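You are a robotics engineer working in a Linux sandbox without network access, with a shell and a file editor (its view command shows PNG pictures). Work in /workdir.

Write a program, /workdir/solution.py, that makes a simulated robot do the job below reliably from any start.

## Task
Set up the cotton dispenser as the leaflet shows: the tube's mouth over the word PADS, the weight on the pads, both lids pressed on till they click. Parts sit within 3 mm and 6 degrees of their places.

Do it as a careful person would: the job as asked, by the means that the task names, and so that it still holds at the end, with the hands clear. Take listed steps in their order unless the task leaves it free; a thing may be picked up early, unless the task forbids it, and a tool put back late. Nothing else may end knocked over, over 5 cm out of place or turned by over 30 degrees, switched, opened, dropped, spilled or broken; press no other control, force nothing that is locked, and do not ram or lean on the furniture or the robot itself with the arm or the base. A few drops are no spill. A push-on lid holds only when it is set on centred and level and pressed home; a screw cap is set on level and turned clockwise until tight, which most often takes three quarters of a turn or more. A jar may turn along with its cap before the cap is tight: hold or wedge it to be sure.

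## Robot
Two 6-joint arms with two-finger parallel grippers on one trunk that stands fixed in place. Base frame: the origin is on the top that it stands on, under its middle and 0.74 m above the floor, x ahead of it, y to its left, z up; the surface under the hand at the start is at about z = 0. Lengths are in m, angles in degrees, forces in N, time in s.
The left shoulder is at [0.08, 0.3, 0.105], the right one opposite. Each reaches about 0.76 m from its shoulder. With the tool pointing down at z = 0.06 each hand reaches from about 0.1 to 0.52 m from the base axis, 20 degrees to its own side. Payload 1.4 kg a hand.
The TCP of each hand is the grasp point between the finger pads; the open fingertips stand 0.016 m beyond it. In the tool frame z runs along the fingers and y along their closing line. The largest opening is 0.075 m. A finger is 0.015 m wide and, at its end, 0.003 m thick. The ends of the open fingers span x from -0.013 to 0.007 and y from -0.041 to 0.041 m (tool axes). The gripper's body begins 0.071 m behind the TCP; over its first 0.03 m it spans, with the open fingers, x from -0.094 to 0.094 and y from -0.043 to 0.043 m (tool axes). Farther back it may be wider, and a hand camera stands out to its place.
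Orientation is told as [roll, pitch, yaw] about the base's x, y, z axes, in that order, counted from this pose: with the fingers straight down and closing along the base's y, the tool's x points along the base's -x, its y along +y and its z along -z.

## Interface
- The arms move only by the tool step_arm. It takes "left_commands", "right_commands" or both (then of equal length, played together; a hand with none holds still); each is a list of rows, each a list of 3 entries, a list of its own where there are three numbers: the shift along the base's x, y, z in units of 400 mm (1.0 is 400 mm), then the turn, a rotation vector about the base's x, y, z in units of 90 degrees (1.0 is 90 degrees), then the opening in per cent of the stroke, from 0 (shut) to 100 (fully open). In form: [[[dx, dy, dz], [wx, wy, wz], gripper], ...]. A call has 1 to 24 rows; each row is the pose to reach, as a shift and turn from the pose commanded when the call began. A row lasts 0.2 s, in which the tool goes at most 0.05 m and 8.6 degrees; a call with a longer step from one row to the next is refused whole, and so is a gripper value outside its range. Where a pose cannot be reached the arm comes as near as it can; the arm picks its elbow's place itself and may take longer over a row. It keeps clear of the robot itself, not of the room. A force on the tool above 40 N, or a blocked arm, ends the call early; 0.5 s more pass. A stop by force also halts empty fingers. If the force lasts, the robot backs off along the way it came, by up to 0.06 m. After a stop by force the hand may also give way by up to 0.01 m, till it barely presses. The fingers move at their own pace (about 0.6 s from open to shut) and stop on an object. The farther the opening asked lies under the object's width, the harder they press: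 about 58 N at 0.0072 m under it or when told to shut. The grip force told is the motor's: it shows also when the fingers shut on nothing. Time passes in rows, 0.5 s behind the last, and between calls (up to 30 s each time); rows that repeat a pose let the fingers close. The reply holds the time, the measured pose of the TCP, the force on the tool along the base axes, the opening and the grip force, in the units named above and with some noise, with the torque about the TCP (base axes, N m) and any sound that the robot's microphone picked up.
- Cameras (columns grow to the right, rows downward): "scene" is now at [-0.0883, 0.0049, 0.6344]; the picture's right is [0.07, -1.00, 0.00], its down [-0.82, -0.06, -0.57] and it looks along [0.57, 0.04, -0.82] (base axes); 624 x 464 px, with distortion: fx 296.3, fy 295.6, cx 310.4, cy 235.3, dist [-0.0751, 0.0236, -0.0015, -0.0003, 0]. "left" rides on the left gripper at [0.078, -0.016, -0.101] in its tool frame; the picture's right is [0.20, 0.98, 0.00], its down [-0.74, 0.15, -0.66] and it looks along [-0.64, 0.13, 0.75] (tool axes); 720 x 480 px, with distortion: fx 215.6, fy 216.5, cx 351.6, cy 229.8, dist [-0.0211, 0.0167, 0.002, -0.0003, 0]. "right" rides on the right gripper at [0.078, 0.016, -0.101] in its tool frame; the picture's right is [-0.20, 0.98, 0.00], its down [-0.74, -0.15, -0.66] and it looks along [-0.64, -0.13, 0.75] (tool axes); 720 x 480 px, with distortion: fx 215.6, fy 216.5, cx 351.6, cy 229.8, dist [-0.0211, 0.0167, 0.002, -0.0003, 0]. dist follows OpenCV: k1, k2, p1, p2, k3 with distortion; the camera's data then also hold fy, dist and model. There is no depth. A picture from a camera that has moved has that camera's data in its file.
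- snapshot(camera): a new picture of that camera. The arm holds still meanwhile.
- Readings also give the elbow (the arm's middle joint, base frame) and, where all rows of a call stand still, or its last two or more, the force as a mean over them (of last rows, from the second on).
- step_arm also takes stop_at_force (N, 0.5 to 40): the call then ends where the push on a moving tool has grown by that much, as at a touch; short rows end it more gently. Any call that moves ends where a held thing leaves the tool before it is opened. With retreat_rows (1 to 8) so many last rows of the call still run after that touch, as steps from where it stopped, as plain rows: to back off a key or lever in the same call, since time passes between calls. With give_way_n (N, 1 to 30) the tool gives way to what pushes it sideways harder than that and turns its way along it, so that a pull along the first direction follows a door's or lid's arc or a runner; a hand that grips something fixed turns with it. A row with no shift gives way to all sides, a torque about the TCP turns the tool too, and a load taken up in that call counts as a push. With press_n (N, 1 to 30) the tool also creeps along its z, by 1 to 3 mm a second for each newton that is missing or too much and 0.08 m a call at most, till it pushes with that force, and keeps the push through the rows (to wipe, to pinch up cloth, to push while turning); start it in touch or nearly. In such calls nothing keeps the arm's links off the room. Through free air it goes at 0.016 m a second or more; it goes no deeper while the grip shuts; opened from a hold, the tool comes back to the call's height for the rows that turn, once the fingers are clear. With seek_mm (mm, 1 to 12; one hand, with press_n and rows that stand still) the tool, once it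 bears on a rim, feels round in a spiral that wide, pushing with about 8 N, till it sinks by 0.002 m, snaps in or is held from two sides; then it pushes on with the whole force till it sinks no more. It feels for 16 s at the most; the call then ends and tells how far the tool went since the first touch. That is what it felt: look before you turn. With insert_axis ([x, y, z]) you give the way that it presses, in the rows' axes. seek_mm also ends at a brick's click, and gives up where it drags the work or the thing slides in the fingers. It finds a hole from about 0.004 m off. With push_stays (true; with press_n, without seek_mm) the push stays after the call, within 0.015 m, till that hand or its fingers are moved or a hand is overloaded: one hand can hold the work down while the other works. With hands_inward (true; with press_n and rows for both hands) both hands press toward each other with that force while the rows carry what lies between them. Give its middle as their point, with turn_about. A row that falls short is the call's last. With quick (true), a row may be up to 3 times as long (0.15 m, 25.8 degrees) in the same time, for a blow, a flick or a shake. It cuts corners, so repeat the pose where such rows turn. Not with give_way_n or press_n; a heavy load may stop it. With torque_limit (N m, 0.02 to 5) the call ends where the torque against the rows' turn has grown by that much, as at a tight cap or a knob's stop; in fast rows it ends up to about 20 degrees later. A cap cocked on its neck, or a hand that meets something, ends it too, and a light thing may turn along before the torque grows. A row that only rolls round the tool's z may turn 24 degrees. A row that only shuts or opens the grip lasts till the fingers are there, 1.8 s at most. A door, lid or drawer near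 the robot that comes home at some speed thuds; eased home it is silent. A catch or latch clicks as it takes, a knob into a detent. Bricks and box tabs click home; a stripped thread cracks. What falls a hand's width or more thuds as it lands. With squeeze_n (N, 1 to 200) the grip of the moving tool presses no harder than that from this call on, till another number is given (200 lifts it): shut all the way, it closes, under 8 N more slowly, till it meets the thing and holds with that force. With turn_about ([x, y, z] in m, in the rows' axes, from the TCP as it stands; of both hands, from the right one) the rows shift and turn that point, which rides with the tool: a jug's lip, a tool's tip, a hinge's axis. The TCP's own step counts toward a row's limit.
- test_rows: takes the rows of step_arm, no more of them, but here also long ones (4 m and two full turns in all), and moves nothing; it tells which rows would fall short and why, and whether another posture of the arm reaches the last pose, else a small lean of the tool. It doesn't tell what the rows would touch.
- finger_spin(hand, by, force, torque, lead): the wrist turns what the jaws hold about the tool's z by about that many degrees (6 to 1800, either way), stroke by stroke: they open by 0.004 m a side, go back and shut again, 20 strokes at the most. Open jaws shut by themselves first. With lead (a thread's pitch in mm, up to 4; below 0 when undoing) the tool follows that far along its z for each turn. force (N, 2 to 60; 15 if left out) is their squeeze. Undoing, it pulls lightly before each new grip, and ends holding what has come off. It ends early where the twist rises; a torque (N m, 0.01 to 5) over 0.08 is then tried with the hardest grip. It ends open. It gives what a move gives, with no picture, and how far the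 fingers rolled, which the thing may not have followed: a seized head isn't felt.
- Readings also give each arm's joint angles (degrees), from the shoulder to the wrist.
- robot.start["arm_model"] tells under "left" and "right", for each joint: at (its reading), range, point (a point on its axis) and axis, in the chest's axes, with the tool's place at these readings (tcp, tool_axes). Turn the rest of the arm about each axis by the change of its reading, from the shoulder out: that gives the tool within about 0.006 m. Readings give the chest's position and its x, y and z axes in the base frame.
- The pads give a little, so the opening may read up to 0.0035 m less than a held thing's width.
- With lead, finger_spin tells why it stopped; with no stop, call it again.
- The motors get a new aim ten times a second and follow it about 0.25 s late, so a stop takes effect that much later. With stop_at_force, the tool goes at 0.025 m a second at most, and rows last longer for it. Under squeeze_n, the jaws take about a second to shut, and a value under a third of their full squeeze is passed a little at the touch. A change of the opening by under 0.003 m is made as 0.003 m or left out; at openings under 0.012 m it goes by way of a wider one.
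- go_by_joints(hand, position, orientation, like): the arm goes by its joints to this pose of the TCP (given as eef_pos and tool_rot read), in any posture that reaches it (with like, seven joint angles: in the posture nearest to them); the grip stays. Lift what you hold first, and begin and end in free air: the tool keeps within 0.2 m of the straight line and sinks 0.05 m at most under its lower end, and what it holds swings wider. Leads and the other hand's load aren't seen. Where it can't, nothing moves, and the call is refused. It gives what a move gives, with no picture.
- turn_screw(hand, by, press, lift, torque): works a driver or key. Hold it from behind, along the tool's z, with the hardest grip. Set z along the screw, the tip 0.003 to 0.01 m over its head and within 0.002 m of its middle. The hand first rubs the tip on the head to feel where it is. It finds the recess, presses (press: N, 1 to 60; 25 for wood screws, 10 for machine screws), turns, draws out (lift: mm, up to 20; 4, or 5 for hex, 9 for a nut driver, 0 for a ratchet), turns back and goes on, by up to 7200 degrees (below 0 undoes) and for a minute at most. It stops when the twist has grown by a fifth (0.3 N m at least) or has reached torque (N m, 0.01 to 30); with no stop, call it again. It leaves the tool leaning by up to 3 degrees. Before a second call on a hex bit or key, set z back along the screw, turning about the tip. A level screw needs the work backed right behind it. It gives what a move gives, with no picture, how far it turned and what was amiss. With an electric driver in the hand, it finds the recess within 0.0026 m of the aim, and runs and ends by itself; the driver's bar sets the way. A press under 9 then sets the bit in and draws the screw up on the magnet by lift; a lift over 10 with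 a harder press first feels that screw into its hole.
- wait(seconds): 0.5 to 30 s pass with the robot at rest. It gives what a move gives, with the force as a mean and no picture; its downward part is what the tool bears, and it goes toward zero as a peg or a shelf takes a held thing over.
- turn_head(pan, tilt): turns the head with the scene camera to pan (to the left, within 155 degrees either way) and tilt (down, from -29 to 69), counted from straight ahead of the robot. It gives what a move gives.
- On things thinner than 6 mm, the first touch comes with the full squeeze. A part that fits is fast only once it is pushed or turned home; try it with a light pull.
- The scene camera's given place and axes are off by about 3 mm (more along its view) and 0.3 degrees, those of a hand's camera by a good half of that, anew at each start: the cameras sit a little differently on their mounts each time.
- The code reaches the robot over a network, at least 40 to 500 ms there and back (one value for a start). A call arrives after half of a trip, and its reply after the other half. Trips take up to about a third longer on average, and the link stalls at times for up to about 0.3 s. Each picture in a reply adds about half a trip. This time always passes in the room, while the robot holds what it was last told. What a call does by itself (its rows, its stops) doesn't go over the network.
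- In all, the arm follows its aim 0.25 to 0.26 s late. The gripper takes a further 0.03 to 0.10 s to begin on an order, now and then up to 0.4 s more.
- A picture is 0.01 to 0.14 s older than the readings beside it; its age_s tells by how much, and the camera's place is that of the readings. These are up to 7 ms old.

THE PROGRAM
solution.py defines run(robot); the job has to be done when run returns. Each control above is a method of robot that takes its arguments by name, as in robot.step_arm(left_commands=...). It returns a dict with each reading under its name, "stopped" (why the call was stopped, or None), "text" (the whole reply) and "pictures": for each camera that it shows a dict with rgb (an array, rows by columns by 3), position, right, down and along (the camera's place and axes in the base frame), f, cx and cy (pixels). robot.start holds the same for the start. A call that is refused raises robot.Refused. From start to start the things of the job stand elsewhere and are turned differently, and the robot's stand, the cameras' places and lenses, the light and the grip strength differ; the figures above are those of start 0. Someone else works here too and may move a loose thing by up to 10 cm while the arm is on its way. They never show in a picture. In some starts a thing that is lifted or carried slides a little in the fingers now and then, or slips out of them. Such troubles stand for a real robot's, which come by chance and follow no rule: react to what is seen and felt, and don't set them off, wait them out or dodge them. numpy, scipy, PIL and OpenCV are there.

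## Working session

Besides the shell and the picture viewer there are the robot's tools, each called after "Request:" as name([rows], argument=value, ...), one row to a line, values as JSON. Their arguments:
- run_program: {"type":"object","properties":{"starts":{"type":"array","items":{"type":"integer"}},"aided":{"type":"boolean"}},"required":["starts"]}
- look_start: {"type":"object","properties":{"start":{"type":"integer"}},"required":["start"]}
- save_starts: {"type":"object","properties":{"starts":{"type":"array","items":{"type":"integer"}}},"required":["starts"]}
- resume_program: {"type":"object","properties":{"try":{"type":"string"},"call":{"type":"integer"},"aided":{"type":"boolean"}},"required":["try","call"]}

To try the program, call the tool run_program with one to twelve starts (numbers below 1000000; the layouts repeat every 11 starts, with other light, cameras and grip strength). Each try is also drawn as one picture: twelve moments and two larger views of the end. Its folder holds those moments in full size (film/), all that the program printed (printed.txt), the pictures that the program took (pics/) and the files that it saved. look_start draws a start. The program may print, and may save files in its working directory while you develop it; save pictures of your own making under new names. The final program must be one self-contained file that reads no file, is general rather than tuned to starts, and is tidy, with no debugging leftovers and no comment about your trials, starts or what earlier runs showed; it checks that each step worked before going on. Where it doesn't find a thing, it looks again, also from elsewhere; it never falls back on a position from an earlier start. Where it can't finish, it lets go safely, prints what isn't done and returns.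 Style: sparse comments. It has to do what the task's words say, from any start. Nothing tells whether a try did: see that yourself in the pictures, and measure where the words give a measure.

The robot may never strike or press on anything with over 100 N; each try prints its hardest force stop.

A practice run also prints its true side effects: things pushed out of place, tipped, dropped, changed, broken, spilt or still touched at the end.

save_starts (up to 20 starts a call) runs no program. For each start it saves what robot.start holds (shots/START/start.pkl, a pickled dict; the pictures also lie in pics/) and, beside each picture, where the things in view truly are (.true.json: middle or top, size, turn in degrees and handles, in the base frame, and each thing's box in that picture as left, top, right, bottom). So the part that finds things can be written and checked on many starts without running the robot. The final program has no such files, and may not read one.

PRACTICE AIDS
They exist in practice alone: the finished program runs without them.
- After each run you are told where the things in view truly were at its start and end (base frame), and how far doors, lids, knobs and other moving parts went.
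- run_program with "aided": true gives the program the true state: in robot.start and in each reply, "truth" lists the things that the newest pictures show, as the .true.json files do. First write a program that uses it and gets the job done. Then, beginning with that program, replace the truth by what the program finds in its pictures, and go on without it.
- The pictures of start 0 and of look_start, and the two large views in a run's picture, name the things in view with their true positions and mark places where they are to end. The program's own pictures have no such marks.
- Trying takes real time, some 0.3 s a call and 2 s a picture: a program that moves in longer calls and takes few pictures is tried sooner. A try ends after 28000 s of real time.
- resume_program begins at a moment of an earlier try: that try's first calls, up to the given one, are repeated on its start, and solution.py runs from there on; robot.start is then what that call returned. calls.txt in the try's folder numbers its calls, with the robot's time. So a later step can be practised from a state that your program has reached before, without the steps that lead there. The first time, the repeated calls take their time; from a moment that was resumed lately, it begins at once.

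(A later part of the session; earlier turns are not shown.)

```bash
cd /workdir && cat src/h_*.py src/i_*.py
```

```text
# ---------------------------------------------------------------- looking

RESTING = sigmas(10, 0.25, 0.1, 12)
LYING = sigmas(10, 1, 1.5, 12)
PROPPED = sigmas(10, 4, 7, 12)
BACK_OF_TABLE = np.array([[0.42, -0.75], [0.7, 0.45]])
MODEL_ERROR = np.diag(sigmas(0.12, 0.2, 0.1, 0.15) ** 2)


def stances(part):
    if part in LEAFLETS:
        return [upright(0, 0, 0, a * DEG) @ LEAFLET_STANCE for a in range(-108, -71, 3)]
    step = {BLOCK: 6, TUBE: 30, TONER: 30}.get(part, 11.25) * DEG
    return [upright(0, 0, 0, a) for a in np.arange(0, max(part.period - 0.01, 0.01), step)]


def fallen_stances(part, propped):
    """How a dropped part may come to rest: fallen over, and also propped on something if asked."""
    low = part.height < 0.04
    poses = [raised(T, BLOCK.height) for T in stances(part)[::2]] * propped
    for lean in np.r_[part.leans / DEG, ((15,) if low else (70, 110) if part is TONER else (70,)) * propped].round():
        period = {90: 180, 180: 90}.get(lean, 360) if part in TWO_ENDED else 360
        poses += [upright(0, 0, 0, a * DEG) @ part.leaning(lean * DEG) for a in range(0, period, 24 if low else 12)]
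    return poses


def freedom(part, T):
    """How far a part that seems to rest at T may be off that pose."""
    if part in LEAFLETS:
        return sigmas(10, 5, 2, 3)
    if T[2, 3] < MM:
        return RESTING
    return LYING if np.abs(lean_of(T) - part.leans).min() < 3 * DEG else PROPPED


def end_for_end(part):
    return frame(UP * part.height, spin(0, np.pi))


class Sight:
    """Takes pictures and feeds what they show to the filter."""

    def __init__(self, robot, world, arms):
        self.robot, self.world, self.arms = robot, world, arms

    def take(self, camera):
        return self.prepare(View(camera, self.robot.snapshot(camera=camera)['pictures'][camera]))

    def prepare(self, view):
        world = self.world
        if view.name == 'scene':
            world.told['scene'] = view.told
        else:
            self.arms[view.name].sync(view.told @ inv(world.told[view.name]))
        back = inv(world.pose(view.name))
        around = unit(np.array([d for d in product((-1, 0, 1), repeat=3) if any(d)]))
        for hand, arm in self.arms.items():
            view.cover(apply(back, np.vstack([ROOTS[hand] - UP * dz + around * 0.042 for dz in (0, 0.075)])))
            if hand == view.name:
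                for hull in gripper_hulls(arm.width):
                    view.cover(apply(back @ world.pose(arm.tool), hull))
            else:
                centres, radii = balls(hand, (arm.q + world.offset(hand))[None], arm.width)
                for centre, radius in zip(centres[0], radii):
                    view.cover(apply(back @ world.stand(hand), centre + around * max(0.95 * radius, 0.014)))
        return view

    def find_fingers(self, view):
        """Calibrates a hand camera against the fingers in its picture."""
        arm = self.arms[view.name]
        M, H = self.world.relative(view.name, arm.tool)
        fit = view.fit(finger_shape(arm.width), M, H @ self.world.cov @ H.T + MODEL_ERROR, masked=False)
        if fit and fit.quality > 0.6:
            self.world.update(H, fit.info, fit.pull, MODEL_ERROR)

    def find_line(self, view, axis, span, mix, half):
        """Where a line on the table that stands out in the colour mix crosses an axis, or None."""
        far, along = np.arange(*span, 0.003), np.arange(-0.05, 0.55, 0.005)
        P = np.zeros((len(far), len(along), 3))
        P[..., axis], P[..., 1 - axis] = far[:, None], along
        P = apply(inv(self.world.pose(view.name)), P)
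        uv = view.project(P)
        tone = np.where(view.shows(P, uv), np.log(view.sample(uv) + 1) @ mix, np.nan)
        ridge = tone[half:-half] - np.maximum(tone[:-2 * half], tone[2 * half:])
        ridge = np.nan_to_num(ridge.clip(-0.1, 0.15)).mean(1)
        return far[half + ridge.argmax()] if ridge.max() > 0.015 else None

    def screens(self, view, part):
        back = inv(self.world.pose(view.name))
        return [(other.screen, back @ self.world.pose(other)) for other in self.world.parts()
                if other is not part and (other.shape.solids or other is not part.home)]

    def share(self, view, part, M):
        """How much of the part's outline nothing hides."""
        shape = part.shape_at(self.world.pose(view.name) @ M)
        return len(view.outline(shape, M, self.screens(view, part))) / max(len(view.outline(shape, M, framed=False)), 1)

    def observe(self, view, part, slack=None):
        """Whether the part shows where it is believed to be; None if the picture can't tell.

        slack is the covariance of a disturbance that it may or may not have met.
        """
        world, screens, shape = self.world, self.screens(view, part), part.shape_at(self.world.pose(part))
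        M, H = world.relative(view.name, part)
        share, fixed = self.share(view, part, M), part is BLOCK or isinstance(world.parent[part], Part)
        if share < (0.12 if fixed else 0.6 if view.name == 'scene' else 0.3):
            return None
        prior, proof = H @ world.cov @ H.T + 4 * MODEL_ERROR, shape.proof * (0.8 if view.name == 'scene' else 1)
        fit = view.fit(shape, M, prior, screens)
        if slack is not None and not (fixed and fit and fit.quality > 0.4):
            loose = view.fit(shape, M, prior + slack, screens)
            if loose and loose.quality > proof and (not fit or loose.quality > fit.quality + 0.04 or fit.strain > 14):
                world.loosen(part, slack)
                fit = loose
        if not fit or fit.quality < 0.7 * proof or fit.strain > 40:
            return False
        if fit.quality < proof:
            return None
        world.update(H, fit.info, fit.pull, MODEL_ERROR * max(1.0, (np.linalg.norm(M[:3, 3]) / 0.2) ** 2))
        return True

    def shortlist(self, part, poses):
        """The first few poses that differ, cut through nothing, and touch something if they need a prop."""
        others = [(other.body, inv(self.world.pose(other))) for other in self.world.parts() if other is not part]
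        kept = []
        for T in poses:
            if len(kept) < 12 and sum(np.linalg.norm((T - K)[:3, 3]) + abs(T - K)[2, 2] / 10 < 0.02 for K in kept) < 2:
                gap = min((depth_into(body, apply(back @ T, part.hull)).min() for body, back in others), default=1)
                if part not in STEPS or -0.009 < gap < (0.012 if freedom(part, T) is PROPPED else 9):
                    kept.append(T)
        return kept

    def candidates(self, view, part, poses, area):
        """Scores and poses of the part's fits to what other parts don't explain, best first."""
        world, camera, covered = self.world, self.world.pose(view.name), view.covered.copy()
        view.covered |= view.stale
        perch = max(T[2, 3] * (lean_of(T) < DEG) for T in poses)
        for other in world.parts():
            props = perch > 0.02 if other is BLOCK else perch > 0.05 and world.parent[other] is not None
            if other is not part and not props:
                view.cover(apply(inv(camera) @ world.pose(other), other.hull), 1)
        found = []
        for rank, T in enumerate(self.shortlist(part, view.scan(part, camera, poses, area))):
            shape, M = part.shape_at(T, True), inv(camera) @ T
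            A = adjoint(frame(UP * part.height / 2, T[:3, :3].T))
            prior = A * sigmas(4, 4, max(0.7, freedom(part, T)[3] / DEG), 12 if part in STEPS else 3) ** 2 @ A.T
            fit = view.fit(shape, M, prior) if rank < 5 else view.refine(shape, M, prior, M)
            if fit and fit.count > 20:
                seen, whole = (view.outline(shape, fit.pose, framed=f)[:, 11].sum() + 1 for f in (True, False))
                score = (view.support(shape, fit.pose) + 2 * fit.quality * seen) / 3 / max(seen, 0.7 * whole)
                found.append((score - 0.003 * fit.strain - max(shape.proof - 0.05, 0.3), T))
        view.covered = covered
        return sorted(found, key=lambda f: -f[0])

    def face(self, view, part, upset=False):
        """Tries the part in all poses with the same outline; True if it fits better in another one."""
        T, M = self.world.pose(part), self.world.relative(view.name, part)[0]
        turns = upright(0, 0, 0, np.arange(-12, 348, 6) * DEG if part in (TUBE, TONER) else np.zeros(5))
        if part in (TUBE, JAR) and (upset or lean_of(T) > 45 * DEG):
            turns = np.r_[turns, turns @ end_for_end(part)]
        support = [view.support(part.shape, M @ turn, 0.4 * (part is not JAR)) for turn in turns]
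        if 'L' in globals() and len(support) in (10, 120): L('    flip %.1f %.1f' % (max(support[:len(support) // 2]), max(support[len(support) // 2:])))
        if max(support) > max(support[:5]) + 2:
            self.enter(view, part, T @ turns[np.argmax(support)])
            return True
        return False

    def enter(self, view, part, T):
        self.world.put(part, T, np.zeros(6))
        self.world.loosen(part, self.world.jolt(part, freedom(part, T), part.height / 2))
        return self.observe(view, part)

    def search(self, view, part, poses, area, shunned=()):
        """Looks for the part on the table, and enters it if it is found."""
        before = self.world.save()
        for score, T in self.candidates(view, part, poses, area):
            if score > 0 and all(np.hypot(*(T[:2, 3] - spot)) > 0.012 for spot in shunned):
                if self.enter(view, part, T):
                    self.face(view, part)
                    return True
                self.world.restore(before)
        return False


# ---------------------------------------------------------------- planning

PARKED = np.array([0, -38, -8, -50, 0, 0]) * DEG
ATTITUDES = pointing(YAWS, TILTS[:, None])
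CLUTTER = ((0.03, 0.035), (0.17, 0.125))  # what stands beyond the tape: how far from it, how high
REGRASP = 3.0
Transfer = namedtuple('Transfer', 'cost arm grip grasp turn spot')


def gape(width):
    return min(width + 24 * MM, STROKE)


def hover(part):
    """How far above its grasp the hand is clear of the part."""
    return part.height - part.grip.tip + 0.025


def sunk(part):
    """Height of the part's foot in its home when the fingers let go; wide grips can't follow it in."""
    return max(part.seat[2, 3], part.entry - part.grip.tip + (-15 if part is WEIGHT else 3) * MM)


def righted(T):
    """The pose in which a part comes to rest that is let go on the table at T."""
    return upright(*T[:2, 3], 0, yaw_of(T)) if lean_of(T) < 60 * DEG else T


def depth_into(body, P):
    """Signed distance of points from a part's solids."""
    best = np.inf
    for hx, hy, z0, z1 in body:
        x, y, z = np.abs(P[..., 0]), np.abs(P[..., 1]), np.abs(P[..., 2] - (z0 + z1) / 2) - (z1 - z0) / 2
        d = np.array([x - hx, y - hy, z] if hy else [np.hypot(x, y) - hx, z])
        best = np.minimum(best, np.linalg.norm(d.clip(0), axis=0) + np.minimum(d.max(0), 0))
    return best


class Planner:
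    """Chooses postures and ways that keep clear of everything known."""

    def __init__(self, world, arms):
        self.world, self.arms, self.wall, self.tape = world, arms, 0.7, -0.55
        self.whim, self.dice = 0.0, np.random.default_rng(0)  # so that a failed grasp isn't tried for ever

    def table(self, past_tape=0.005):
        return np.array([[0.06, self.tape - past_tape], [0.62, self.wall]])

    def clearance(self, hand, q, width, ignore=(), load=None):
        """Least distance for each posture; load holds the points of a carried part in the tool frame."""
        world = self.world
        P, radii = balls(hand, q + world.offset(hand), width)
        P = apply(world.stand(hand), P)
        if load is not None:
            P, radii = np.concatenate([apply(world.reach(hand, q), load), P], 1), np.r_[np.zeros(len(load)), radii]
        gaps = [P[..., 2] + 0.01, self.wall - P[..., 1], np.hypot(P[..., 0], P[..., 1]) - 0.045]
        for part in world.parts():
            if part not in ignore and world.parent[part] != (hand, 'tool'):
                gaps.append(depth_into(part.body, apply(inv(world.pose(part)), P)))
        other = next(side for side in SIDES if side != hand)
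        centres, sizes = balls(other, PARKED[None], STROKE)
        gaps += [np.linalg.norm(P - c, axis=-1) - r - 0.04 for c, r in zip(centres[0, :-2:3], sizes[:-2:3])]
        gaps.append(depth_into([(0.062, 0, -0.2, 0.07), (0.045, 0.12, -0.2, -0.03)], P - ROOTS[other]))
        gaps += [np.hypot((P[..., 1] - self.tape + far).clip(0), (P[..., 2] - high).clip(0)) + 0.01 for far, high in CLUTTER]
        return (np.min(gaps, 0) - radii).min(1)

    def cost(self, hand, poses, width, ignore=(), lifts=(0,)):
        """How awkward each tool pose is, with the ways straight up from it; inf if it won't do."""
        q = self.world.aim(hand, raised(poses.reshape(-1, 4, 4), np.array(lifts)[:, None]))
        slack = leeway(q).min(0)
        able = (slack > 2.5 * DEG) & (q[..., 2].min(0) > -60 * DEG)
        cost = np.full(len(slack), np.inf)
        if able.any():
            gap = np.min([self.clearance(hand, level[able], width, ignore) for level in q], 0)
            room = np.min([elbow_room(hand, level[able], width) for level in q], 0)
            cost[able] = (((q[0, able, 4:] / [50 * DEG, 70 * DEG]) ** 2).sum(1)
                          + (q[0, able, 1].clip(0) / (55 * DEG)) ** 4
                          + ((q[:, able, 2].min(0) + 40 * DEG).clip(None, 0) / (10 * DEG)) ** 2
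                          + ((10 * DEG - slack[able]).clip(0) / (3.5 * DEG)) ** 2
                          + np.where(room > 2 * MM, ((0.016 - room).clip(0) / 0.004) ** 2, np.inf)
                          + np.where(gap > 2 * MM, ((0.022 - gap).clip(0) / 0.005) ** 2, np.inf))
        return cost.reshape(poses.shape[:-2])

    def blindness(self, hand, poses, point, ignore):
        """A cost for each tool pose from which other parts stand in the camera's view of the point."""
        world = self.world
        eyes = (poses @ world.told[hand])[..., :3, 3]
        share = np.linspace(0.3, 0.7, 5).reshape(-1, *[1] * (eyes.ndim - 1))
        P = eyes + share[..., None] * (point - eyes)
        free = [(depth_into(part.body, apply(inv(world.pose(part)), P)) / share).min(0)
                for part in world.parts() if part not in ignore]
        return ((0.06 - np.min(free, 0, initial=1)).clip(0) / 0.02) ** 2

    def ease(self, part, grip, T, width, rise=0.0, ignore=()):
        """Cost of each grasp of the part at T, by hand, tilt and yaw."""
        poses, clear = T @ grip.grasps, hover(part)
        level = np.abs(poses[..., 2, 1]) < (0.1 if lean_of(T) > 30 * DEG else 0.4)
        costs = np.full((2, *level.shape), np.inf)
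        for cost, hand in zip(costs, SIDES):
            cost[level] = self.cost(hand, poses[level], width, [part, *ignore], (0, clear / 2, max(clear, rise)))
        return costs

    def taking(self, part, grip, start):
        G, middle = grip.grasps, apply(start, UP * part.height / 2)
        costs = self.ease(part, grip, start, gape(grip.width)) + grip.costs
        for cost, hand in zip(costs, SIDES):
            cost += self.blindness(hand, start @ G, middle, [part, BLOCK])
            cost += self.whim * (self.dice.random(grip.costs.shape) + self.dice.random())
            if part is TONER:  # its turn shows only in the label
                cost += (((G @ self.world.told[hand])[..., 1, 3] - 0.02).clip(0) / 0.025) ** 2
        return costs

    def homing(self, part):
        entry, depth = self.world.pose(part.home) @ upright(*part.seat[:2, 3], part.entry), part.entry - sunk(part)
        costs = self.ease(part, part.grip, raised(entry, -depth), part.grip.width + 8 * MM, depth + 0.015,
                          [part.home] * (part.home is not BLOCK))
        ignore = [part, part.home, BLOCK, PADS, WEIGHT, BUDS]
        return costs + [self.blindness(hand, entry @ part.grip.grasps, entry[:3, 3], ignore) for hand in SIDES]

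    def transfer(self, part, grip, take, give, spot=None):
        """The grasp that costs least at both ends, where the part's symmetry leaves its turn free."""
        step = 1 if grip.lean and part.period > np.pi else max(1, round(part.period / YAWS[1]))
        total = sum(cost.reshape(2, len(grip.costs), -1, step).min(2) for cost in (take, give))
        total = total[..., :1] if part.period == 90 * DEG else total
        h, t, k = np.unravel_index(total.argmin(), total.shape)
        i, j = (k + step * cost[h, t, k::step].argmin() for cost in (take, give))
        return Transfer(total[h, t, k], self.arms[list(SIDES)[h]], grip, grip.grasps[t, i], YAWS[j] - YAWS[i], spot)

    def free_spots(self, part, grip, turns):
        """Poses on the table, clear of the other parts, in which the grip can leave the part."""
        world = self.world
        P = np.array(list(product(np.arange(0.2, 0.46, 0.04), np.arange(self.tape + 0.06, self.wall - 0.1, 0.04), [0.01])))
        room = np.min([depth_into(other.body, apply(inv(world.pose(other)), P))
                       for other in world.parts() if other is not part], 0)
        P = P[room > 0.04 + (max(part.radius, part.height / 2) if grip.lean else part.radius)]
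        return np.array([upright(x, y, 0, yaw) @ part.leaning(grip.lean) for x, y, _ in P for yaw in turns])

    def next_move(self, part):
        """The transfer home, or one to a spot on the table from which that is handier."""
        start, home = self.world.pose(part), self.homing(part)

        def leaving(grip, spot):
            return self.ease(part, grip, spot, gape(grip.width))

        def onward(T):
            give = home
            if lean_of(T) > 45 * DEG:
                give = np.full(home.shape, 3 * REGRASP) + leaving(part.grip, upright(*T[:2, 3])).min(2, keepdims=True)
            return self.transfer(part, part.grip, self.taking(part, part.grip, T), give)

        best = onward(start)
        least = best.cost - REGRASP if lean_of(start) < 45 * DEG else np.inf
        for grip in part.grips_at(start):
            take = self.taking(part, grip, start)
            turns = YAWS[::12] if grip.lean or part.period > np.pi else YAWS[:12:6] if part.period else [0]
            for spot in self.free_spots(part, grip, turns):
                total = 3 * np.linalg.norm((spot - start)[:2, 3])
                if total + take.min() + 0.3 < least:
                    first = self.transfer(part, grip, take, leaving(grip, spot), spot)
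                    total += first.cost
                    if total + 0.3 < least and (total := total + onward(righted(spot)).cost) < least:
                        best, least = first, total
        if np.isinf(least):
            raise Trouble(f'no arm can bring the {part.name} to its place')
        return best

    def rest_for(self, arm, part):
        """A spot on the table where the arm can put down the part as it holds it."""
        spots = self.free_spots(part, arm.hold, YAWS[::3])
        far = np.linalg.norm(spots[:, :2, 3] - self.world.pose(part)[:2, 3], axis=1)
        hold = self.world.value[part]
        return self.best([arm.hand], spots @ inv(hold), gape(arm.width), [part], (0, 0.03), lambda hand: 5 * far)[1] @ hold

    def best(self, hands, poses, width, ignore=(), lifts=(0,), bias=lambda hand: 0):
        """The handiest arm and pose among the tool poses."""
        costs = np.array([(self.cost(hand, poses, width, ignore, lifts) + bias(hand)).ravel() for hand in hands])
        h, i = np.unravel_index(costs.argmin(), costs.shape)
        if np.isinf(costs[h, i]):
            raise Trouble('no arm reaches the place')
        return self.arms[list(hands)[h]], poses.reshape(-1, 4, 4)[i]

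    def viewpoint(self, hands, point, ignore=()):
        """An arm and a pose from which its camera sees a point on the table."""
        far = (np.array([[0.175], [0.11]]) / np.cos(TILTS))[..., None]
        poses = frame(point - ATTITUDES[..., 2] * far[..., None], ATTITUDES)
        bias = ((TILTS[:, None] - 10 * DEG) / (25 * DEG)) ** 2 + ((far - 0.175) / 0.05) ** 2
        bias = bias + self.whim * np.cos(YAWS - self.dice.choice(YAWS))
        return self.best(hands, poses, STROKE, bias=lambda hand: bias + self.blindness(hand, poses, point, [BLOCK, *ignore]))

    def line(self, arm, T):
        """Postures along the straight way to a tool pose."""
        start = self.world.pose(arm.tool)
        way = untwist(inv(start) @ T)
        path = self.world.aim(arm.hand, np.array([start @ twist(way * t) for t in np.linspace(0.125, 1, 8)]))
        if leeway(path).min() < min(0.0, leeway(arm.q) - DEG):
            raise Trouble(f'the {arm.hand} arm has no straight way to its goal')
        return path

    def via(self, hand, q, height, band=(0, 1)):
        """A posture like q with the tool at the given height, drawn into a band round the shoulder."""
        T = forward(hand, q)
        out = (T[:3, 3] - ROOTS[hand]) * [1, 1, 0]
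        point = ROOTS[hand] * [1, 1, 0] + unit(out) * np.clip(np.linalg.norm(out), *band) + UP * height
        leans = spin(2, q[0]) @ spin(1, -np.arange(0, 60, 2) * DEG) @ spin(2, -q[0])
        postures = inverse(hand, frame(point, leans @ T[:3, :3]))
        able = leeway(postures) > 4 * DEG
        return postures[able.argmax()] if able.any() else q

    def route(self, arm, goal):
        """Postures along a way to the goal posture."""
        world, hand = self.world, arm.hand
        if leeway(goal) < 0:
            raise Trouble(f'the goal is beyond the reach of the {hand} arm')
        load = arm.load() and apply(world.value[arm.load()], arm.load().hull)
        heights = forward(hand, np.array([arm.q, goal]))[:, 2, 3]
        ways = [[arm.q, goal]]
        for rise, band in product((0.02, 0.05, 0.08, 0.12, 0.16, 0.21), ((0, 1), (0.22, 0.4), (0.25, 0.3))):
            stops = [self.via(hand, q, max(z, heights.min() + rise), band) for q, z in zip(ways[0], heights)]
            ways.append([arm.q, *stops, goal])
        rated = []
        for stops in ways:
            path = np.vstack([np.linspace(a, b, int(np.abs(b - a).max() / (2.5 * DEG)) + 2)[1:]
                              for a, b in zip(stops, stops[1:])])
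            T = world.reach(hand, path)
            low = apply(T, TIP[None] if load is None else load)[..., 2].min(1)
            gap = np.minimum(self.clearance(hand, path, arm.width, load=load), elbow_room(hand, path, arm.width) + 0.002)
            length = np.linalg.norm(np.diff(T[:, :3, 3], axis=0), axis=1).sum()
            if gap.min() > min(0.006, gap[0] - 0.002, gap[-1] - 0.002):
                risk = 300 * ((0.035 - gap).clip(0) ** 2).sum() + 50 * ((0.05 - low).clip(0) ** 2).sum()
                rated.append((length + risk, path))
        for _, path in sorted(rated, key=lambda way: way[0])[:8]:
            if arm.can_reach(path[::-(len(path) // 8 + 1)][::-1]):
                return path
        raise Trouble(f'the {hand} arm finds no free way')
```

```bash
cd /workdir && cat src/j_*.py src/k_*.py; 
```

```text
# ---------------------------------------------------------------- moving the hands

class Hands:
    """Moves a tool, or the part in it, to poses of the filter's world. One arm is out at a time."""

    SCATTER = np.array([0.09, 0, 0.3, 0.2, 0.08, 0.15]) * DEG

    def __init__(self, world, arms, planner):
        self.world, self.arms, self.planner = world, arms, planner

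    def park(self, but=None):
        for arm in self.arms.values():
            if arm is not but and np.abs(arm.q - PARKED).max() > 5 * DEG:
                arm.follow(self.planner.route(arm, PARKED), 0.04)

    def travel(self, arm, T):
        self.park(but=arm)
        arm.follow(self.planner.route(arm, self.world.aim(arm.hand, T)), 0.025 if arm.load() else 0.035)

    def slide(self, arm, T, free=True):
        arm.follow(self.planner.line(arm, T), 0.012 if free else 0.006, free)

    def rise(self, arm, height):
        z = arm.pose[2, 3]
        arm.follow([self.planner.via(arm.hand, arm.q, z + height * t) for t in (0.25, 0.5, 0.75, 1)], 0.012)

    def miss(self, arm, key, goal):
        """How far the tool or the held part is from the goal, and how each joint would move it."""
        T = self.world.pose(key)
        J = jacobian(arm.hand, arm.q + self.world.offset(arm.hand), (inv(self.world.pose(arm.tool)) @ T)[:3, 3])
        return np.r_[(goal - T)[:3, 3], rotvec(goal[:3, :3] @ T[:3, :3].T)], J

    def trim(self, arm, key, goal, tolerance, lenience=1.3):
        """Sets the other joints so that the shoulder alone leads to the goal. True if they were set."""
        for stroke in range(8):
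            error, J = self.miss(arm, key, goal)
            weigh = (np.eye(6) - np.outer(J[:, 1] / J[2, 1], np.eye(6)[2])) / tolerance[:, None]
            error, J = weigh @ error, weigh @ J
            worst = max(np.hypot(*error[:2]), np.hypot(*error[3:5]), abs(error[5]))
            if worst < (0.8 + 0.1 * stroke if stroke else lenience):
                break
            options = []
            for joints in (list(c) for n in range(1, 6) for c in combinations((0, 2, 3, 4, 5), n)):
                turn, A = np.zeros(6), J[:, joints]
                turn[joints] = np.linalg.solve(A.T @ A + np.eye(len(joints)) / (3 * DEG) ** 2, A.T @ error)
                left = np.r_[error - J @ turn, turn / (3 * DEG)]
                options.append((left @ left + 0.3 * np.linalg.norm(A * self.SCATTER[joints]), turn))
            turn = min(options, key=lambda option: option[0])[1]
            arm.stroke(arm.q + turn, (turn != 0) * np.where(arm.heading, arm.heading, 1))
        return stroke == 0

    def lower(self, arm, key, goal, slack):
        """Turns the shoulder till the goal's height is near or something bears; gives the rest."""
        for extra in (0.1 * DEG, 0.35 * DEG, 0.6 * DEG):
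            error, J = self.miss(arm, key, goal)
            if -error[2] > slack:
                arm.bow(error[2] / J[2, 1] + extra)
        return -self.miss(arm, key, goal)[0][2]


# ---------------------------------------------------------------- keeping track of the parts

NUDGED = sigmas(4, 0.1, 0.05, 4)
SLIPPED = np.array([1.2 * MM, 0.2 * MM, 1.2 * MM, 0.4 * DEG, 3 * DEG, 0.4 * DEG])
SEARCH_ORDER = (BLOCK, TONER, BUDS, ROUND_LID, SQUARE_LID, PADS, TUBE, JAR, WEIGHT)


class Scout:
    """Finds the parts, and finds them again when they have moved."""

    def __init__(self, robot, world, sight, planner, hands):
        self.robot, self.world, self.sight, self.planner, self.hands = robot, world, sight, planner, hands
        self.shunned = {part: [] for part in SEARCH_ORDER}  # places where a find did not bear a closer look
        self.lost = {}  # where a part was when it dropped or vanished
        self.backdrops = []  # scene pictures from before that
        self.sure = set()  # seen again from close by
        self.plain = set()  # not too faint for the scene camera

    def slack(self, part):
        """Covariance of what may have happened to the part unnoticed."""
        world = self.world
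        if world.parent[part] is None:
            return world.jolt(part, NUDGED)
        if world.parent[part] is part.home:
            return world.jolt(part, sigmas(1.5, min(12, (part.entry - part.seat[2, 3]) / MM / 2), 3, 3))
        A = adjoint(inv(world.value[part]) @ frame(TIP / 2))
        return A * SLIPPED ** 2 @ A.T + world.jolt(part, sigmas(0, 0.3 * (part.height - part.grip.tip) / MM, 0, 2))

    def sees(self, view, part):
        seen = self.sight.observe(view, part, self.slack(part))
        far = np.linalg.norm(self.world.middle(part) - self.world.pose(view.name)[:3, 3])
        telling = far < 0.34 or (view.name == 'scene' and part in self.plain)
        if seen and view.name == 'scene':
            self.plain.add(part)
        elif seen and far < (0.5 if part in (*LIDS, BUDS, TONER) else 0.36):
            self.sure.add(part)
        return seen if seen or telling else None

    def doubt(self, part):
        self.sure.discard(part)
        self.plain.discard(part)

    def search(self, view, part, around=None):
        """Looks for the part on the table, or only around a point; first on its home if it fell there."""
        self.doubt(part)
        poses, shunned = stances(part), self.shunned[part] * (view.name == 'scene')
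        astray = part in (BUDS, TONER) and (part in self.lost or self.planner.whim)
        area = self.planner.table(0.1 if astray else 0.005)
        if around is not None:
            area = np.clip(around[:2] + [[-0.12], [0.12]], *area)
        if part in self.lost and part.home in self.world.value:
            rim = apply(self.world.pose(part.home), np.r_[part.seat[:2, 3], part.entry])
            if np.hypot(*(rim - self.lost[part])[:2]) < 0.06 and self.sight.search(
                    view, part, [raised(T, rim[2]) for T in poses], rim[:2] + [[-0.03], [0.03]], shunned):
                return True
            poses += fallen_stances(part, bool(view.stale.any() or self.planner.whim))
        return self.sight.search(view, part, poses, area, shunned)

    def track(self, view, part):
        """Like sees, for a loose part; if it is gone, it is looked for round about."""
        seen = self.sees(view, part)
        if seen is False:
            middle = self.world.middle(part)
            if part in self.sure:
                self.lost[part] = middle
            self.search(view, part, middle)
        return seen

    def loose_parts(self):
        return [part for part in SEARCH_ORDER if part in self.world.value and self.world.parent[part] is None]

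    def review(self, camera):
        view = self.sight.take(camera)
        for part in self.loose_parts():
            self.track(view, part)
        return view

    def view_of(self, point, hands=SIDES, ignore=()):
        arm, T = self.planner.viewpoint(hands, np.r_[point[:2], max(point[2] - 0.06, 0)], ignore)
        arm.grip(STROKE)
        self.hands.travel(arm, T)
        return self.review(arm.hand)

    def look(self, arm, part):
        """Updates the block, the part and its home from the hand's camera; whether the part shows."""
        world, view = self.world, self.sight.take(arm.hand)
        if self.sees(view, BLOCK) is False and self.track(self.sight.take('scene'), BLOCK) is False:
            raise Trouble('the block has moved')
        if world.parent[part] is not None:
            if part.home is not BLOCK:
                self.sight.observe(view, part.home)
            return self.sees(view, part)
        seen = self.track(view, part)
        if seen is False:
            raise Trouble(f'the {part.name} is not where it was')
        if seen and lean_of(world.pose(part)) < 45 * DEG and self.sight.face(view, part):
            raise Trouble(f'the {part.name} faces another way')
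        return seen

    def confirm(self, part):
        """Takes a close look at a part in doubt, and forgets it unless it is there."""
        for _ in range(2):
            if part in self.loose_parts() and part not in self.sure:
                with suppress(Trouble):
                    view = self.view_of(self.world.middle(part), ignore=[part])
                    if part in self.sure:
                        self.sight.face(view, part, part in self.lost)
        if part in self.loose_parts() and part not in self.sure:
            self.shunned[part] = self.shunned[part][-3:] + [self.world.pose(part)[:2, 3]]
            self.world.forget(part)
        return part in self.world.value

    def views(self, part):
        """Pictures of the table from ever more places, beginning where the part is likeliest."""
        group = STEPS[:4] if part in STEPS[:4] else STEPS[4:]
        hints = [self.world.middle(other) for other in group if other in self.world.value] or [(0.35, 0, 0)]
        near = self.lost.get(part, np.mean(hints, 0)) - (0.05, 0, 0)  # a hand's camera looks ahead
        self.hands.park()
        view = self.review('scene')
        for backdrop in self.backdrops * (part in self.lost):
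            view.compare(backdrop)
        yield view
        points = product((0.2, 0.42), np.linspace(self.planner.tape + 0.1, self.planner.wall - 0.15, 3), [0])
        for point in [near] + sorted(points, key=lambda point: np.linalg.norm(point - near)):
            with suppress(Trouble):
                yield self.view_of(point)
        self.hands.park()
        for pan in (30, -30, 0):
            self.robot.turn_head(pan=pan, tilt=58)
            yield self.sight.take('scene')

    def find(self, part):
        if not self.confirm(part) and not any(self.search(view, part) and self.confirm(part) for view in self.views(part)):
            raise Trouble(f'the {part.name} is nowhere to be seen')

    def survey(self):
        """Maps the table, calibrates each arm on the block, and makes sure of every part."""
        sight, planner, view = self.sight, self.planner, self.sight.take('scene')
        self.backdrops = [view, view]
        planner.wall = sight.find_line(view, 1, (0.39, 0.9), -MIXES[BRIGHT], 10) or planner.wall
        planner.tape = sight.find_line(view, 1, (-0.6, 0), MIXES[BAMBOO], 6) or planner.tape
        for part in (*LEAFLETS, *SEARCH_ORDER):
            if part not in self.world.value:
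                sight.search(view, part, stances(part), BACK_OF_TABLE if part in LEAFLETS else planner.table())
        self.find(BLOCK)
        for hand in SIDES:
            self.view_of(self.world.middle(BLOCK), [hand])
        for part in STEPS[::-1]:
            self.find(part)
```

```bash
cd /workdir && cat src/l_*.py; cat dev/build.sh; cat dev/layer.py
```

```text
# ---------------------------------------------------------------- the job

class Job:
    def __init__(self, robot):
        self.robot, self.world = robot, World()
        self.arms = {hand: Arm(robot, hand, self.world) for hand in SIDES}
        self.sight = Sight(robot, self.world, self.arms)
        self.planner = Planner(self.world, self.arms)
        self.hands = Hands(self.world, self.arms, self.planner)
        self.scout = Scout(robot, self.world, self.sight, self.planner, self.hands)
        self.clicked = []

    def begin(self):
        for hand, arm in self.arms.items():
            self.sight.find_fingers(View(hand, self.robot.start['pictures'][hand]))
            lift = [self.planner.via(hand, arm.q, arm.pose[2, 3] + dz) for dz in (0.02, 0.04, 0.06, 0.08)]
            arm.follow(lift + [PARKED])
        self.persist(self.scout.survey)

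    def pick(self, part, plan):
        world, hands, arm = self.world, self.hands, plan.arm

        def grasp(lift=0.0):
            return raised(world.pose(part) @ plan.grasp, lift)

        arm.hold = plan.grip
        arm.grip(gape(arm.hold.width))
        hands.travel(arm, grasp(hover(part)))
        seen = self.scout.look(arm, part)
        hands.slide(arm, grasp(6 * MM))
        if not self.scout.look(arm, part) and not seen:
            self.scout.doubt(part)
            raise Trouble(f'the {part.name} does not show between the fingers')
        hands.trim(arm, arm.tool, grasp(), sigmas(0.9 if arm.hold.width < 0.03 else 1.4, 1, 3, 2.5))
        hands.lower(arm, arm.tool, grasp(), 2 * MM)
        arm.grip(0, part.squeeze)
        if not arm.grips():
            self.scout.doubt(part)
            raise Trouble(f'the fingers did not close on the {part.name}')
        world.attach(part, arm.tool)
        world.loosen(part, world.jolt(part, sigmas(1, 0.3, 0.7, 2), arm.hold.tip))
        hands.rise(arm, hover(part))

    def set_down(self, arm, part, spot):
        world, hands = self.world, self.hands
        hands.travel(arm, raised(spot, 0.025) @ inv(world.value[part]))
        self.scout.look(arm, part)
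        hands.slide(arm, raised(spot, 4 * MM) @ inv(world.value[part]))
        hands.lower(arm, part, spot, MM)
        arm.grip(gape(arm.width))
        world.attach(part, None)
        world.loosen(part, world.jolt(part, sigmas(1.5, 3, 3, 2)))
        if lean_of(spot) < 60 * DEG:
            world.assume(None, part, righted(world.pose(part)), RESTING)
        if part in self.scout.lost:
            self.scout.lost[part] = world.middle(part)
            self.scout.doubt(part)
        hands.rise(arm, hover(part))

    def enter(self, arm, part, turn):
        """Aims the held part at its home's opening and lowers it in; False if it catches on the rim."""
        world, hands = self.world, self.hands

        def goal(height):
            return world.pose(part.home) @ upright(*part.seat[:2, 3], height, turn)

        def tool(height):
            return goal(height) @ inv(world.value[part])

        tolerance = sigmas(0.5 * part.play / MM, 1, 1.6, 0.9 if part.period == 90 * DEG else 1.8 if part.period else 8)
        hands.travel(arm, tool(part.entry + 0.015))
        for k in range(5):
            if self.scout.look(arm, part) is False:
                raise Trouble(f'the {part.name} does not show in the fingers')
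            if not 2 * MM < self.level(part) - part.entry < 8 * MM:
                hands.slide(arm, tool(part.entry + 5.5 * MM))
                hands.trim(arm, part, goal(part.entry), tolerance)
            elif hands.trim(arm, part, goal(part.entry), tolerance, 1.1 + 0.2 * k):
                break
        if hands.lower(arm, part, goal(part.entry - 4.5 * MM), 2 * MM) > 2.5 * MM:
            return False
        for height in sorted({max(sunk(part), part.entry - 0.015), sunk(part)}, reverse=True):
            if self.level(part) > height + 6 * MM:
                hands.slide(arm, tool(height), free=False)
            if hands.lower(arm, part, goal(height), 1.8 * MM) > 5 * MM:
                return False
        self.scout.look(arm, part)
        if self.level(part) > sunk(part) + 3.5 * MM:
            return False
        for k in range(4 if part is BUDS else 0):  # no wall guides the sheaf: it lands where it is let go
            if hands.trim(arm, part, goal(self.level(part)), sigmas(0.6, 1, 1.2, 30), 1 + 0.2 * k):
                break
            self.scout.look(arm, part)
        return True

    def insert(self, arm, part, turn):
        arm.heard = ''
        for _ in range(3):
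            if self.enter(arm, part, turn):
                break
            self.hands.rise(arm, 0.012 + max(part.entry - self.level(part), 0))
        else:
            raise Trouble(f'the {part.name} does not go into the {part.home.name}')
        arm.grip(part.grip.width + 8 * MM)
        self.settle(part)
        self.hands.rise(arm, max(part.height, part.entry - sunk(part)) - part.grip.tip + 0.02)
        self.scout.look(arm, part)
        if arm.heard_click():
            self.clicked.append(part)

    def settle(self, part):
        """Takes it that a part let go in its home has dropped onto its seat."""
        self.world.attach(part, part.home)
        seat = part.seat @ upright(0, 0, 0, yaw_of(self.world.value[part]))
        self.world.put(part, seat, sigmas(0.6 * part.play / MM, 1.5, 0.5, 2), part.home)

    def level(self, part):
        """Height of the part's foot in its home; infinite unless it is over the opening."""
        place = self.world.relative(part.home, part)[0][:3, 3]
        return place[2] if np.hypot(*(place - part.seat[:3, 3])[:2]) < 0.025 else np.inf

    def seated(self, part):
        if part not in self.world.value or self.world.parent[part] is not part.home:
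            return False
        T = inv(part.seat) @ self.world.value[part]
        return T[2, 3] < 4 * MM and lean_of(T) < 5 * DEG and abs(wrap(yaw_of(T), part.period or DEG)) < 4.5 * DEG

    def install(self, part):
        scout = self.scout
        for _ in range(4):
            if self.seated(part):
                return
            view = scout.review('scene')
            for other in scout.loose_parts():
                scout.confirm(other)
            scout.find(BLOCK)
            scout.find(part)
            scout.backdrops[1:] = [view]
            plan = self.planner.next_move(part)
            self.pick(part, plan)
            if plan.spot is None:
                self.insert(plan.arm, part, plan.turn)
            else:
                self.set_down(plan.arm, part, plan.spot @ upright(0, 0, 0, plan.turn))
        raise Trouble(f'the {part.name} does not sit right')

    def press(self, lid):
        """Bears down on the knob with the shut fingertips, ever harder, till the lid clicks."""
        world, hands = self.world, self.hands

        def knob():
            return apply(world.pose(lid), UP * lid.height)

        def lever(hand):
            _, joints, axes = skeleton(hand, world.aim(hand, poses))
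            return (np.cross(axes, knob() - joints)[..., 3:, 2] ** 2).sum(-1) / 0.01 ** 2

        corner = np.where(TILTS > 0, -5.5, 5)[:, None, None] * MM * ATTITUDES[..., 0] + ATTITUDES @ TIP
        poses = frame(knob() - corner, ATTITUDES)
        arm, T = self.planner.best(SIDES, poses, 0, [lid, lid.home], (0, 0.02), lever)
        T = frame(-knob()) @ T
        arm.grip(0)
        hands.travel(arm, frame(knob() + UP * 0.02) @ T)
        if not self.scout.look(arm, lid) or not self.seated(lid):
            raise Trouble(f'the {lid.name} does not lie level')
        hands.slide(arm, frame(knob() + UP * 5 * MM) @ T)
        hands.trim(arm, arm.tool, frame(knob()) @ T, sigmas(1, 1, 3, 5))
        hands.lower(arm, arm.tool, frame(knob()) @ T, 2 * MM)
        arm.heard = ''
        for push in (9, 14, 19, 24, 29):
            arm.bow(0.3 * DEG, push)
            if arm.heard_click():
                self.clicked.append(lid)
                return hands.rise(arm, 0.025)
        raise Trouble(f'the {lid.name} did not click')

    def step(self, part):
        self.install(part)
        if part in LIDS and part not in self.clicked:
            self.press(part)

    def follow_drop(self, arm, part):
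        """Looks whether a part that slipped out has landed in its home; if not, it must be searched for."""
        above = self.level(part) - part.entry
        self.scout.lost[part] = self.world.middle(part)
        self.settle(part)
        landed = above < -2 * MM
        try:
            self.hands.rise(arm, 0.04)
            arm.grip(STROKE)
            landed = (above < 0.04 and self.scout.look(arm, part)) or landed
        finally:
            if not landed:
                self.world.forget(part)

    def recover(self):
        """Frees the hands and takes them out of the way."""
        for arm in self.arms.values():
            arm.rest()
            part = arm.load()
            if part and arm.grips():
                self.hands.rise(arm, 0.02 + max(part.entry - self.level(part), 0))
                self.set_down(arm, part, self.planner.rest_for(arm, part))
            elif part:
                self.follow_drop(arm, part)
            elif arm.pose[2, 3] < 0.22:
                if arm.opening == 0 and arm.width > 3 * MM:
                    arm.grip(arm.width + 0.012)
                self.hands.rise(arm, 0.05)
        self.hands.park()

    def persist(self, action, *args, tries=12):
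        """Recovers and tries again after each trouble, unless it is the same one over and over."""
        setbacks = []
        while len(setbacks) < tries and (len(setbacks) < 4 or len(set(setbacks[-4:])) > 1):
            try:
                self.planner.whim = 1.5 * max(len(setbacks) - 1, 0)
                if setbacks:
                    self.recover()
                return action(*args)
            except Trouble as trouble:
                print(f'Setback: {trouble}.')
                setbacks.append(str(trouble))
        raise Trouble(setbacks[-1])

    def work(self):
        self.begin()
        for part in STEPS:
            self.persist(self.step, part)

    def undone(self):
        return [part.name for part in STEPS if not self.seated(part) or (part in LIDS and part not in self.clicked)]


def run(robot):
    job = Job(robot)
    with suppress(Trouble):
        job.work()
    with suppress(Trouble):
        job.persist(job.recover, tries=3)
    if job.undone():
        print('Not done:', ', '.join(job.undone()) + '.')


#!/bin/bash
# usage: build.sh [until] [resume checkpoint] [extra file]
cd /workdir
{ cat src/*.py; echo; echo "UNTIL, RESUME = ${1:-9}, '${2:+/workdir/$2}'"; cat dev/layer.py; [ -n "$3" ] && cat $3; } > solution.py
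python -c "import solution"


# ================================================================ dev layer
import pickle, time, io, traceback
np.set_printoptions(precision=2, suppress=True, linewidth=190)
ALLP = LEAFLETS + [BLOCK] + list(STEPS)
TN = {'dispenser block': BLOCK, 'pad tube': TUBE, 'cotton pad stack': PADS, 'steel weight': WEIGHT, 'round bamboo lid': ROUND_LID, 'square bud jar': JAR, 'cotton bud sheaf': BUDS, 'square bamboo lid': SQUARE_LID, 'toner bottle': TONER}
GRIPS = [g for p in STEPS for g in p.grips]
class D: bad = 0; out = None; n = 0; t = 0; truth = {}; t0 = time.time(); recs = []; job = None; last = None; pic = None
def L(*a):
    if D.out: print(f'[{D.n} {D.t:.0f}]', *a, file=D.out, flush=True)
class Pk(pickle.Pickler):
    def persistent_id(s, o):
        if isinstance(o, Part): return ALLP.index(o)
        if isinstance(o, Grip): return 100 + GRIPS.index(o)
        if isinstance(o, Spy): return -1
class Up(pickle.Unpickler):
    robot = None
    def persistent_load(s, i): return s.robot if i < 0 else GRIPS[i - 100] if i >= 100 else ALLP[i] if i < len(ALLP) else "stub%d" % i
def dumps(o):
    f = io.BytesIO(); Pk(f).dump(o); return f.getvalue()
def loads(b, robot=None):
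    u = Up(io.BytesIO(b)); u.robot = robot; return u.load()
def plain(o): return {k: v for k, v in vars(o).items() if k not in ('robot', 'world', 'arms', 'sight', 'planner', 'view', 'hands', 'scout', 'backdrops')}
def pieces(job): return dict(job=job, world=job.world, planner=job.planner, sight=job.sight, scout=job.scout, **job.arms)
def state(job): return dumps({k: plain(o) for k, o in pieces(job).items()})
def restore(b, robot):
    job = Job.__new__(Job); job.robot = robot; job.world = World(); job.arms = {}
    for h in SIDES:
        a = job.arms[h] = Arm.__new__(Arm); a.robot, a.world = robot, job.world
    job.sight = Sight(robot, job.world, job.arms); job.planner = Planner(job.world, job.arms)
    job.hands = Hands(job.world, job.arms, job.planner); job.scout = Scout(robot, job.world, job.sight, job.planner, job.hands); job.clicked = []
    S = loads(b, robot)
    for k, o in pieces(job).items(): vars(o).update(S.get(k, {}))
    return job
class Spy:
    def __init__(s, r): s.r = r; s.start = r.start; s.Refused = r.Refused; s.note(r.start)
    def note(s, rep):
        D.t = rep.get('time_s', D.t)
        tr = rep.get('truth') or []
        for t in (tr['things'] if isinstance(tr, dict) and 'things' in tr else tr):
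            if isinstance(t, dict) and t.get('name') in TN:
                p = TN[t['name']]; o = D.truth.get(p); D.truth[p] = dict(t, n=D.n)
                if o and D.job and not isinstance(D.job.world.parent.get(p), (tuple, Part)) and np.linalg.norm(np.subtract(o['centre'], t['centre'])) > .006:
                    L('!! moved', p.name, o['centre'], t['centre'], 'tilt', t.get('tilt'), 'yaw', o['yaw'], t['yaw'])
    def __getattr__(s, name):
        def call(**kw):
            D.n += 1
            if time.time() - D.t0 > getattr(D, 'cap', 2300): L('CAP'); raise KeyboardInterrupt
            rep = getattr(s.r, name)(**kw); s.note(rep)
            if name == 'snapshot':
                D.pic = D.n
                p = dict(rep['pictures'][kw['camera']]); p['rgb'] = cv2.imencode('.png', np.asarray(p['rgb'], np.uint8))[1]
                D.recs.append(dict(n=D.n, kind='pic', cam=kw['camera'], pic=p, state=state(D.job), truth=dumps(D.truth)))
            elif name != 'test_rows':
                D.last = rep
                D.recs.append(dict(n=D.n, kind=name, kw=kw, rep={k: v for k, v in rep.items() if k not in ('pictures', 'truth')}))
                odd = [l for l in rep['text'].split('\n') if not l.startswith(('time_s', 'left_', 'right_', 'chest', 'head', 'left joints', 'right joints', 'stops so far')) and l.strip()]
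                if rep['stopped'] or odd: L('!!', name, odd)
                for h, a in D.job.arms.items() if D.job else ():
                    if a.load() and abs(rep[h + '_width'] - a.width) > .25 * MM and a.opening == 0: L('!! width', a.width, rep[h + '_width'], rep[h + '_grip_force'])
            elif 'fall short' in rep['text']: L('  short:', rep['text'][:170].replace('\n', ' '))
            return rep
        return call
def hook(cls, name):
    def deco(f):
        if hasattr(cls, name):
            orig = getattr(cls, name)
            setattr(cls, name, lambda s, *a, **k: f(lambda: orig(s, *a, **k), s, *a, **k))
    return deco
def mmdeg(v): return np.r_[v[:3] / MM, v[3:] / DEG]
def vs_truth(w, part):
    t = D.truth.get(part)
    if not t or part not in w.value: return ''
    T = w.pose(part); c = apply(T, UP * part.height / 2)
    return 'err%s %s %.1f' % ('' if t['n'] == D.pic else '(old)', ((c - t['centre']) / MM).round(1), wrap(yaw_of(T) - t.get('yaw', 0) * DEG, part.period or 1e-6) / DEG)
FITS = []
@hook(View, 'fit')
def _(go, s, *a, **k):
    f = go(); FITS.append(f); return f
@hook(Sight, 'observe')
def _(go, s, view, part, *a, **k):
    FITS.clear(); M = s.world.relative(view.name, part)[0]; R = s.world.pose(part)[:3, :3]
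    r = go(); d = untwist(inv(M) @ s.world.relative(view.name, part)[0])
    L('    obs', view.name, part.name, r, ' '.join('q%.2f s%.0f n%d' % (f.quality, f.strain, f.count) if f else '-' for f in FITS), 'd', mmdeg(np.r_[R @ d[:3], R @ d[3:]]).round(1), vs_truth(s.world, part))
    D.recs.append(dict(n=D.pic, kind='obs', part=ALLP.index(part), res=r, before=M, after=s.world.relative(view.name, part)[0], fits=[f and tuple(f) for f in FITS]))
    return r
@hook(Sight, 'search')
def _(go, s, view, part, *a, **k):
    t = time.time(); r = go(); L('  search', view.name, part.name, r, '%.1fs' % (time.time() - t), vs_truth(s.world, part)); return r
@hook(Sight, 'candidates')
def _(go, s, *a, **k):
    r = go(); L('    cands', [(round(float(c[0]), 2), *(c[1][:2, 3] * 1000).round().astype(int).tolist()) for c in r[:4]]); return r
@hook(Sight, 'find_fingers')
def _(go, s, view):
    FITS.clear(); go(); L('fingers', view.name, [f and round(f.quality, 2) for f in FITS], mmdeg(untwist(s.world.value[view.name])))
@hook(Arm, 'follow')
def _(go, s, path, *a, **k):
    go(); L('   follow', s.hand, 'to', (s.q / DEG).round(), 'miss', (s.q - path[-1]) / DEG, 'mm', ((s.pose - forward(s.hand, np.array(path[-1])))[:3, 3] / MM).round(1), 'F', s.force)
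@hook(Arm, 'stroke')
def _(go, s, goal, way):
    q = s.q; go(); L('   stroke', way.astype(int), 'by', (goal - q) / DEG, 'miss', (s.q - goal) / DEG)
@hook(Arm, 'bow')
def _(go, s, angle, push=0):
    q = s.q; go(); L('   bow %.2f push %.0f' % (angle / DEG, push), 'moved', (s.q - q) / DEG, 'F', s.force)
@hook(Arm, 'grip')
def _(go, s, *a, **k):
    go(); L('   grip', a, 'width %.1f' % (s.width / MM), D.last and D.last[s.hand + '_grip_force'])
@hook(Hands, 'trim')
def _(go, s, arm, key, goal, *a, **k):
    def e():
        e, J = s.miss(arm, key, goal); r = e - J[:, 1] * e[2] / J[2, 1]; r[2] = e[2]; return mmdeg(r)
    e0 = e(); r = go(); L('  trim', e0, '->', e()); return r
@hook(Hands, 'lower')
def _(go, s, arm, key, goal, *a, **k):
    r = go(); L('  lower rest', mmdeg(-s.miss(arm, key, goal)[0])); return r
for nm in ('pick', 'insert', 'press', 'step', 'recover', 'set_down'):
    @hook(Job, nm)
    def _(go, s, *a, nm=nm, **k):
        part = next((x for x in a if isinstance(x, Part)), None)
        if nm == 'recover':
            D.bad += 1; open(f'ck_{D.n}.pkl', 'wb').write(state(s))
            if D.bad > getattr(D, "most", 7): raise KeyboardInterrupt
        L('==', nm, part and part.name, 'real %.0fs' % (time.time() - D.t0))
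        if nm == 'step':
            open(f'ck_{D.n}.pkl', 'wb').write(state(s))
            if STEPS.index(part) >= UNTIL: raise KeyboardInterrupt
        try: r = go()
        except Trouble as t: L('TROUBLE', nm, t); raise
        if nm in ('insert', 'press') and part in D.truth and BLOCK in D.truth:
            b = D.truth[BLOCK]; t = D.truth[part]
            L('== true in block', (spin(2, -b['yaw'] * DEG) @ (np.array(t['centre']) - b['centre']) / MM).round(1), 'yaw', round(wrap((t.get('yaw', 0) - b['yaw']) * DEG, part.period or 1e-6) / DEG, 1), 'est in home', mmdeg(untwist(s.world.value[part])) if part in s.world.value else None)
        return r
_run, _init = run, Job.__init__
def run(robot):
    D.out = open('out.txt', 'w'); spy = Spy(robot)
    def init(s, r):
        if RESUME:
            vars(s).update(vars(restore(open(RESUME, 'rb').read(), spy))); Job.begin = lambda s: s.recover() if any(a.load() for a in s.arms.values()) else None; D.n = int(RESUME.split('_')[-1][:-4])
        else: _init(s, r)
        D.job = s
    Job.__init__ = init
    try: _run(spy)
    except KeyboardInterrupt: pass
    except Exception: L(traceback.format_exc()); print(traceback.format_exc()[-90:])
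    finally:
        L('END real %.0fs' % (time.time() - D.t0)); pickle.dump(D.recs, open('log.pkl', 'wb'))
```

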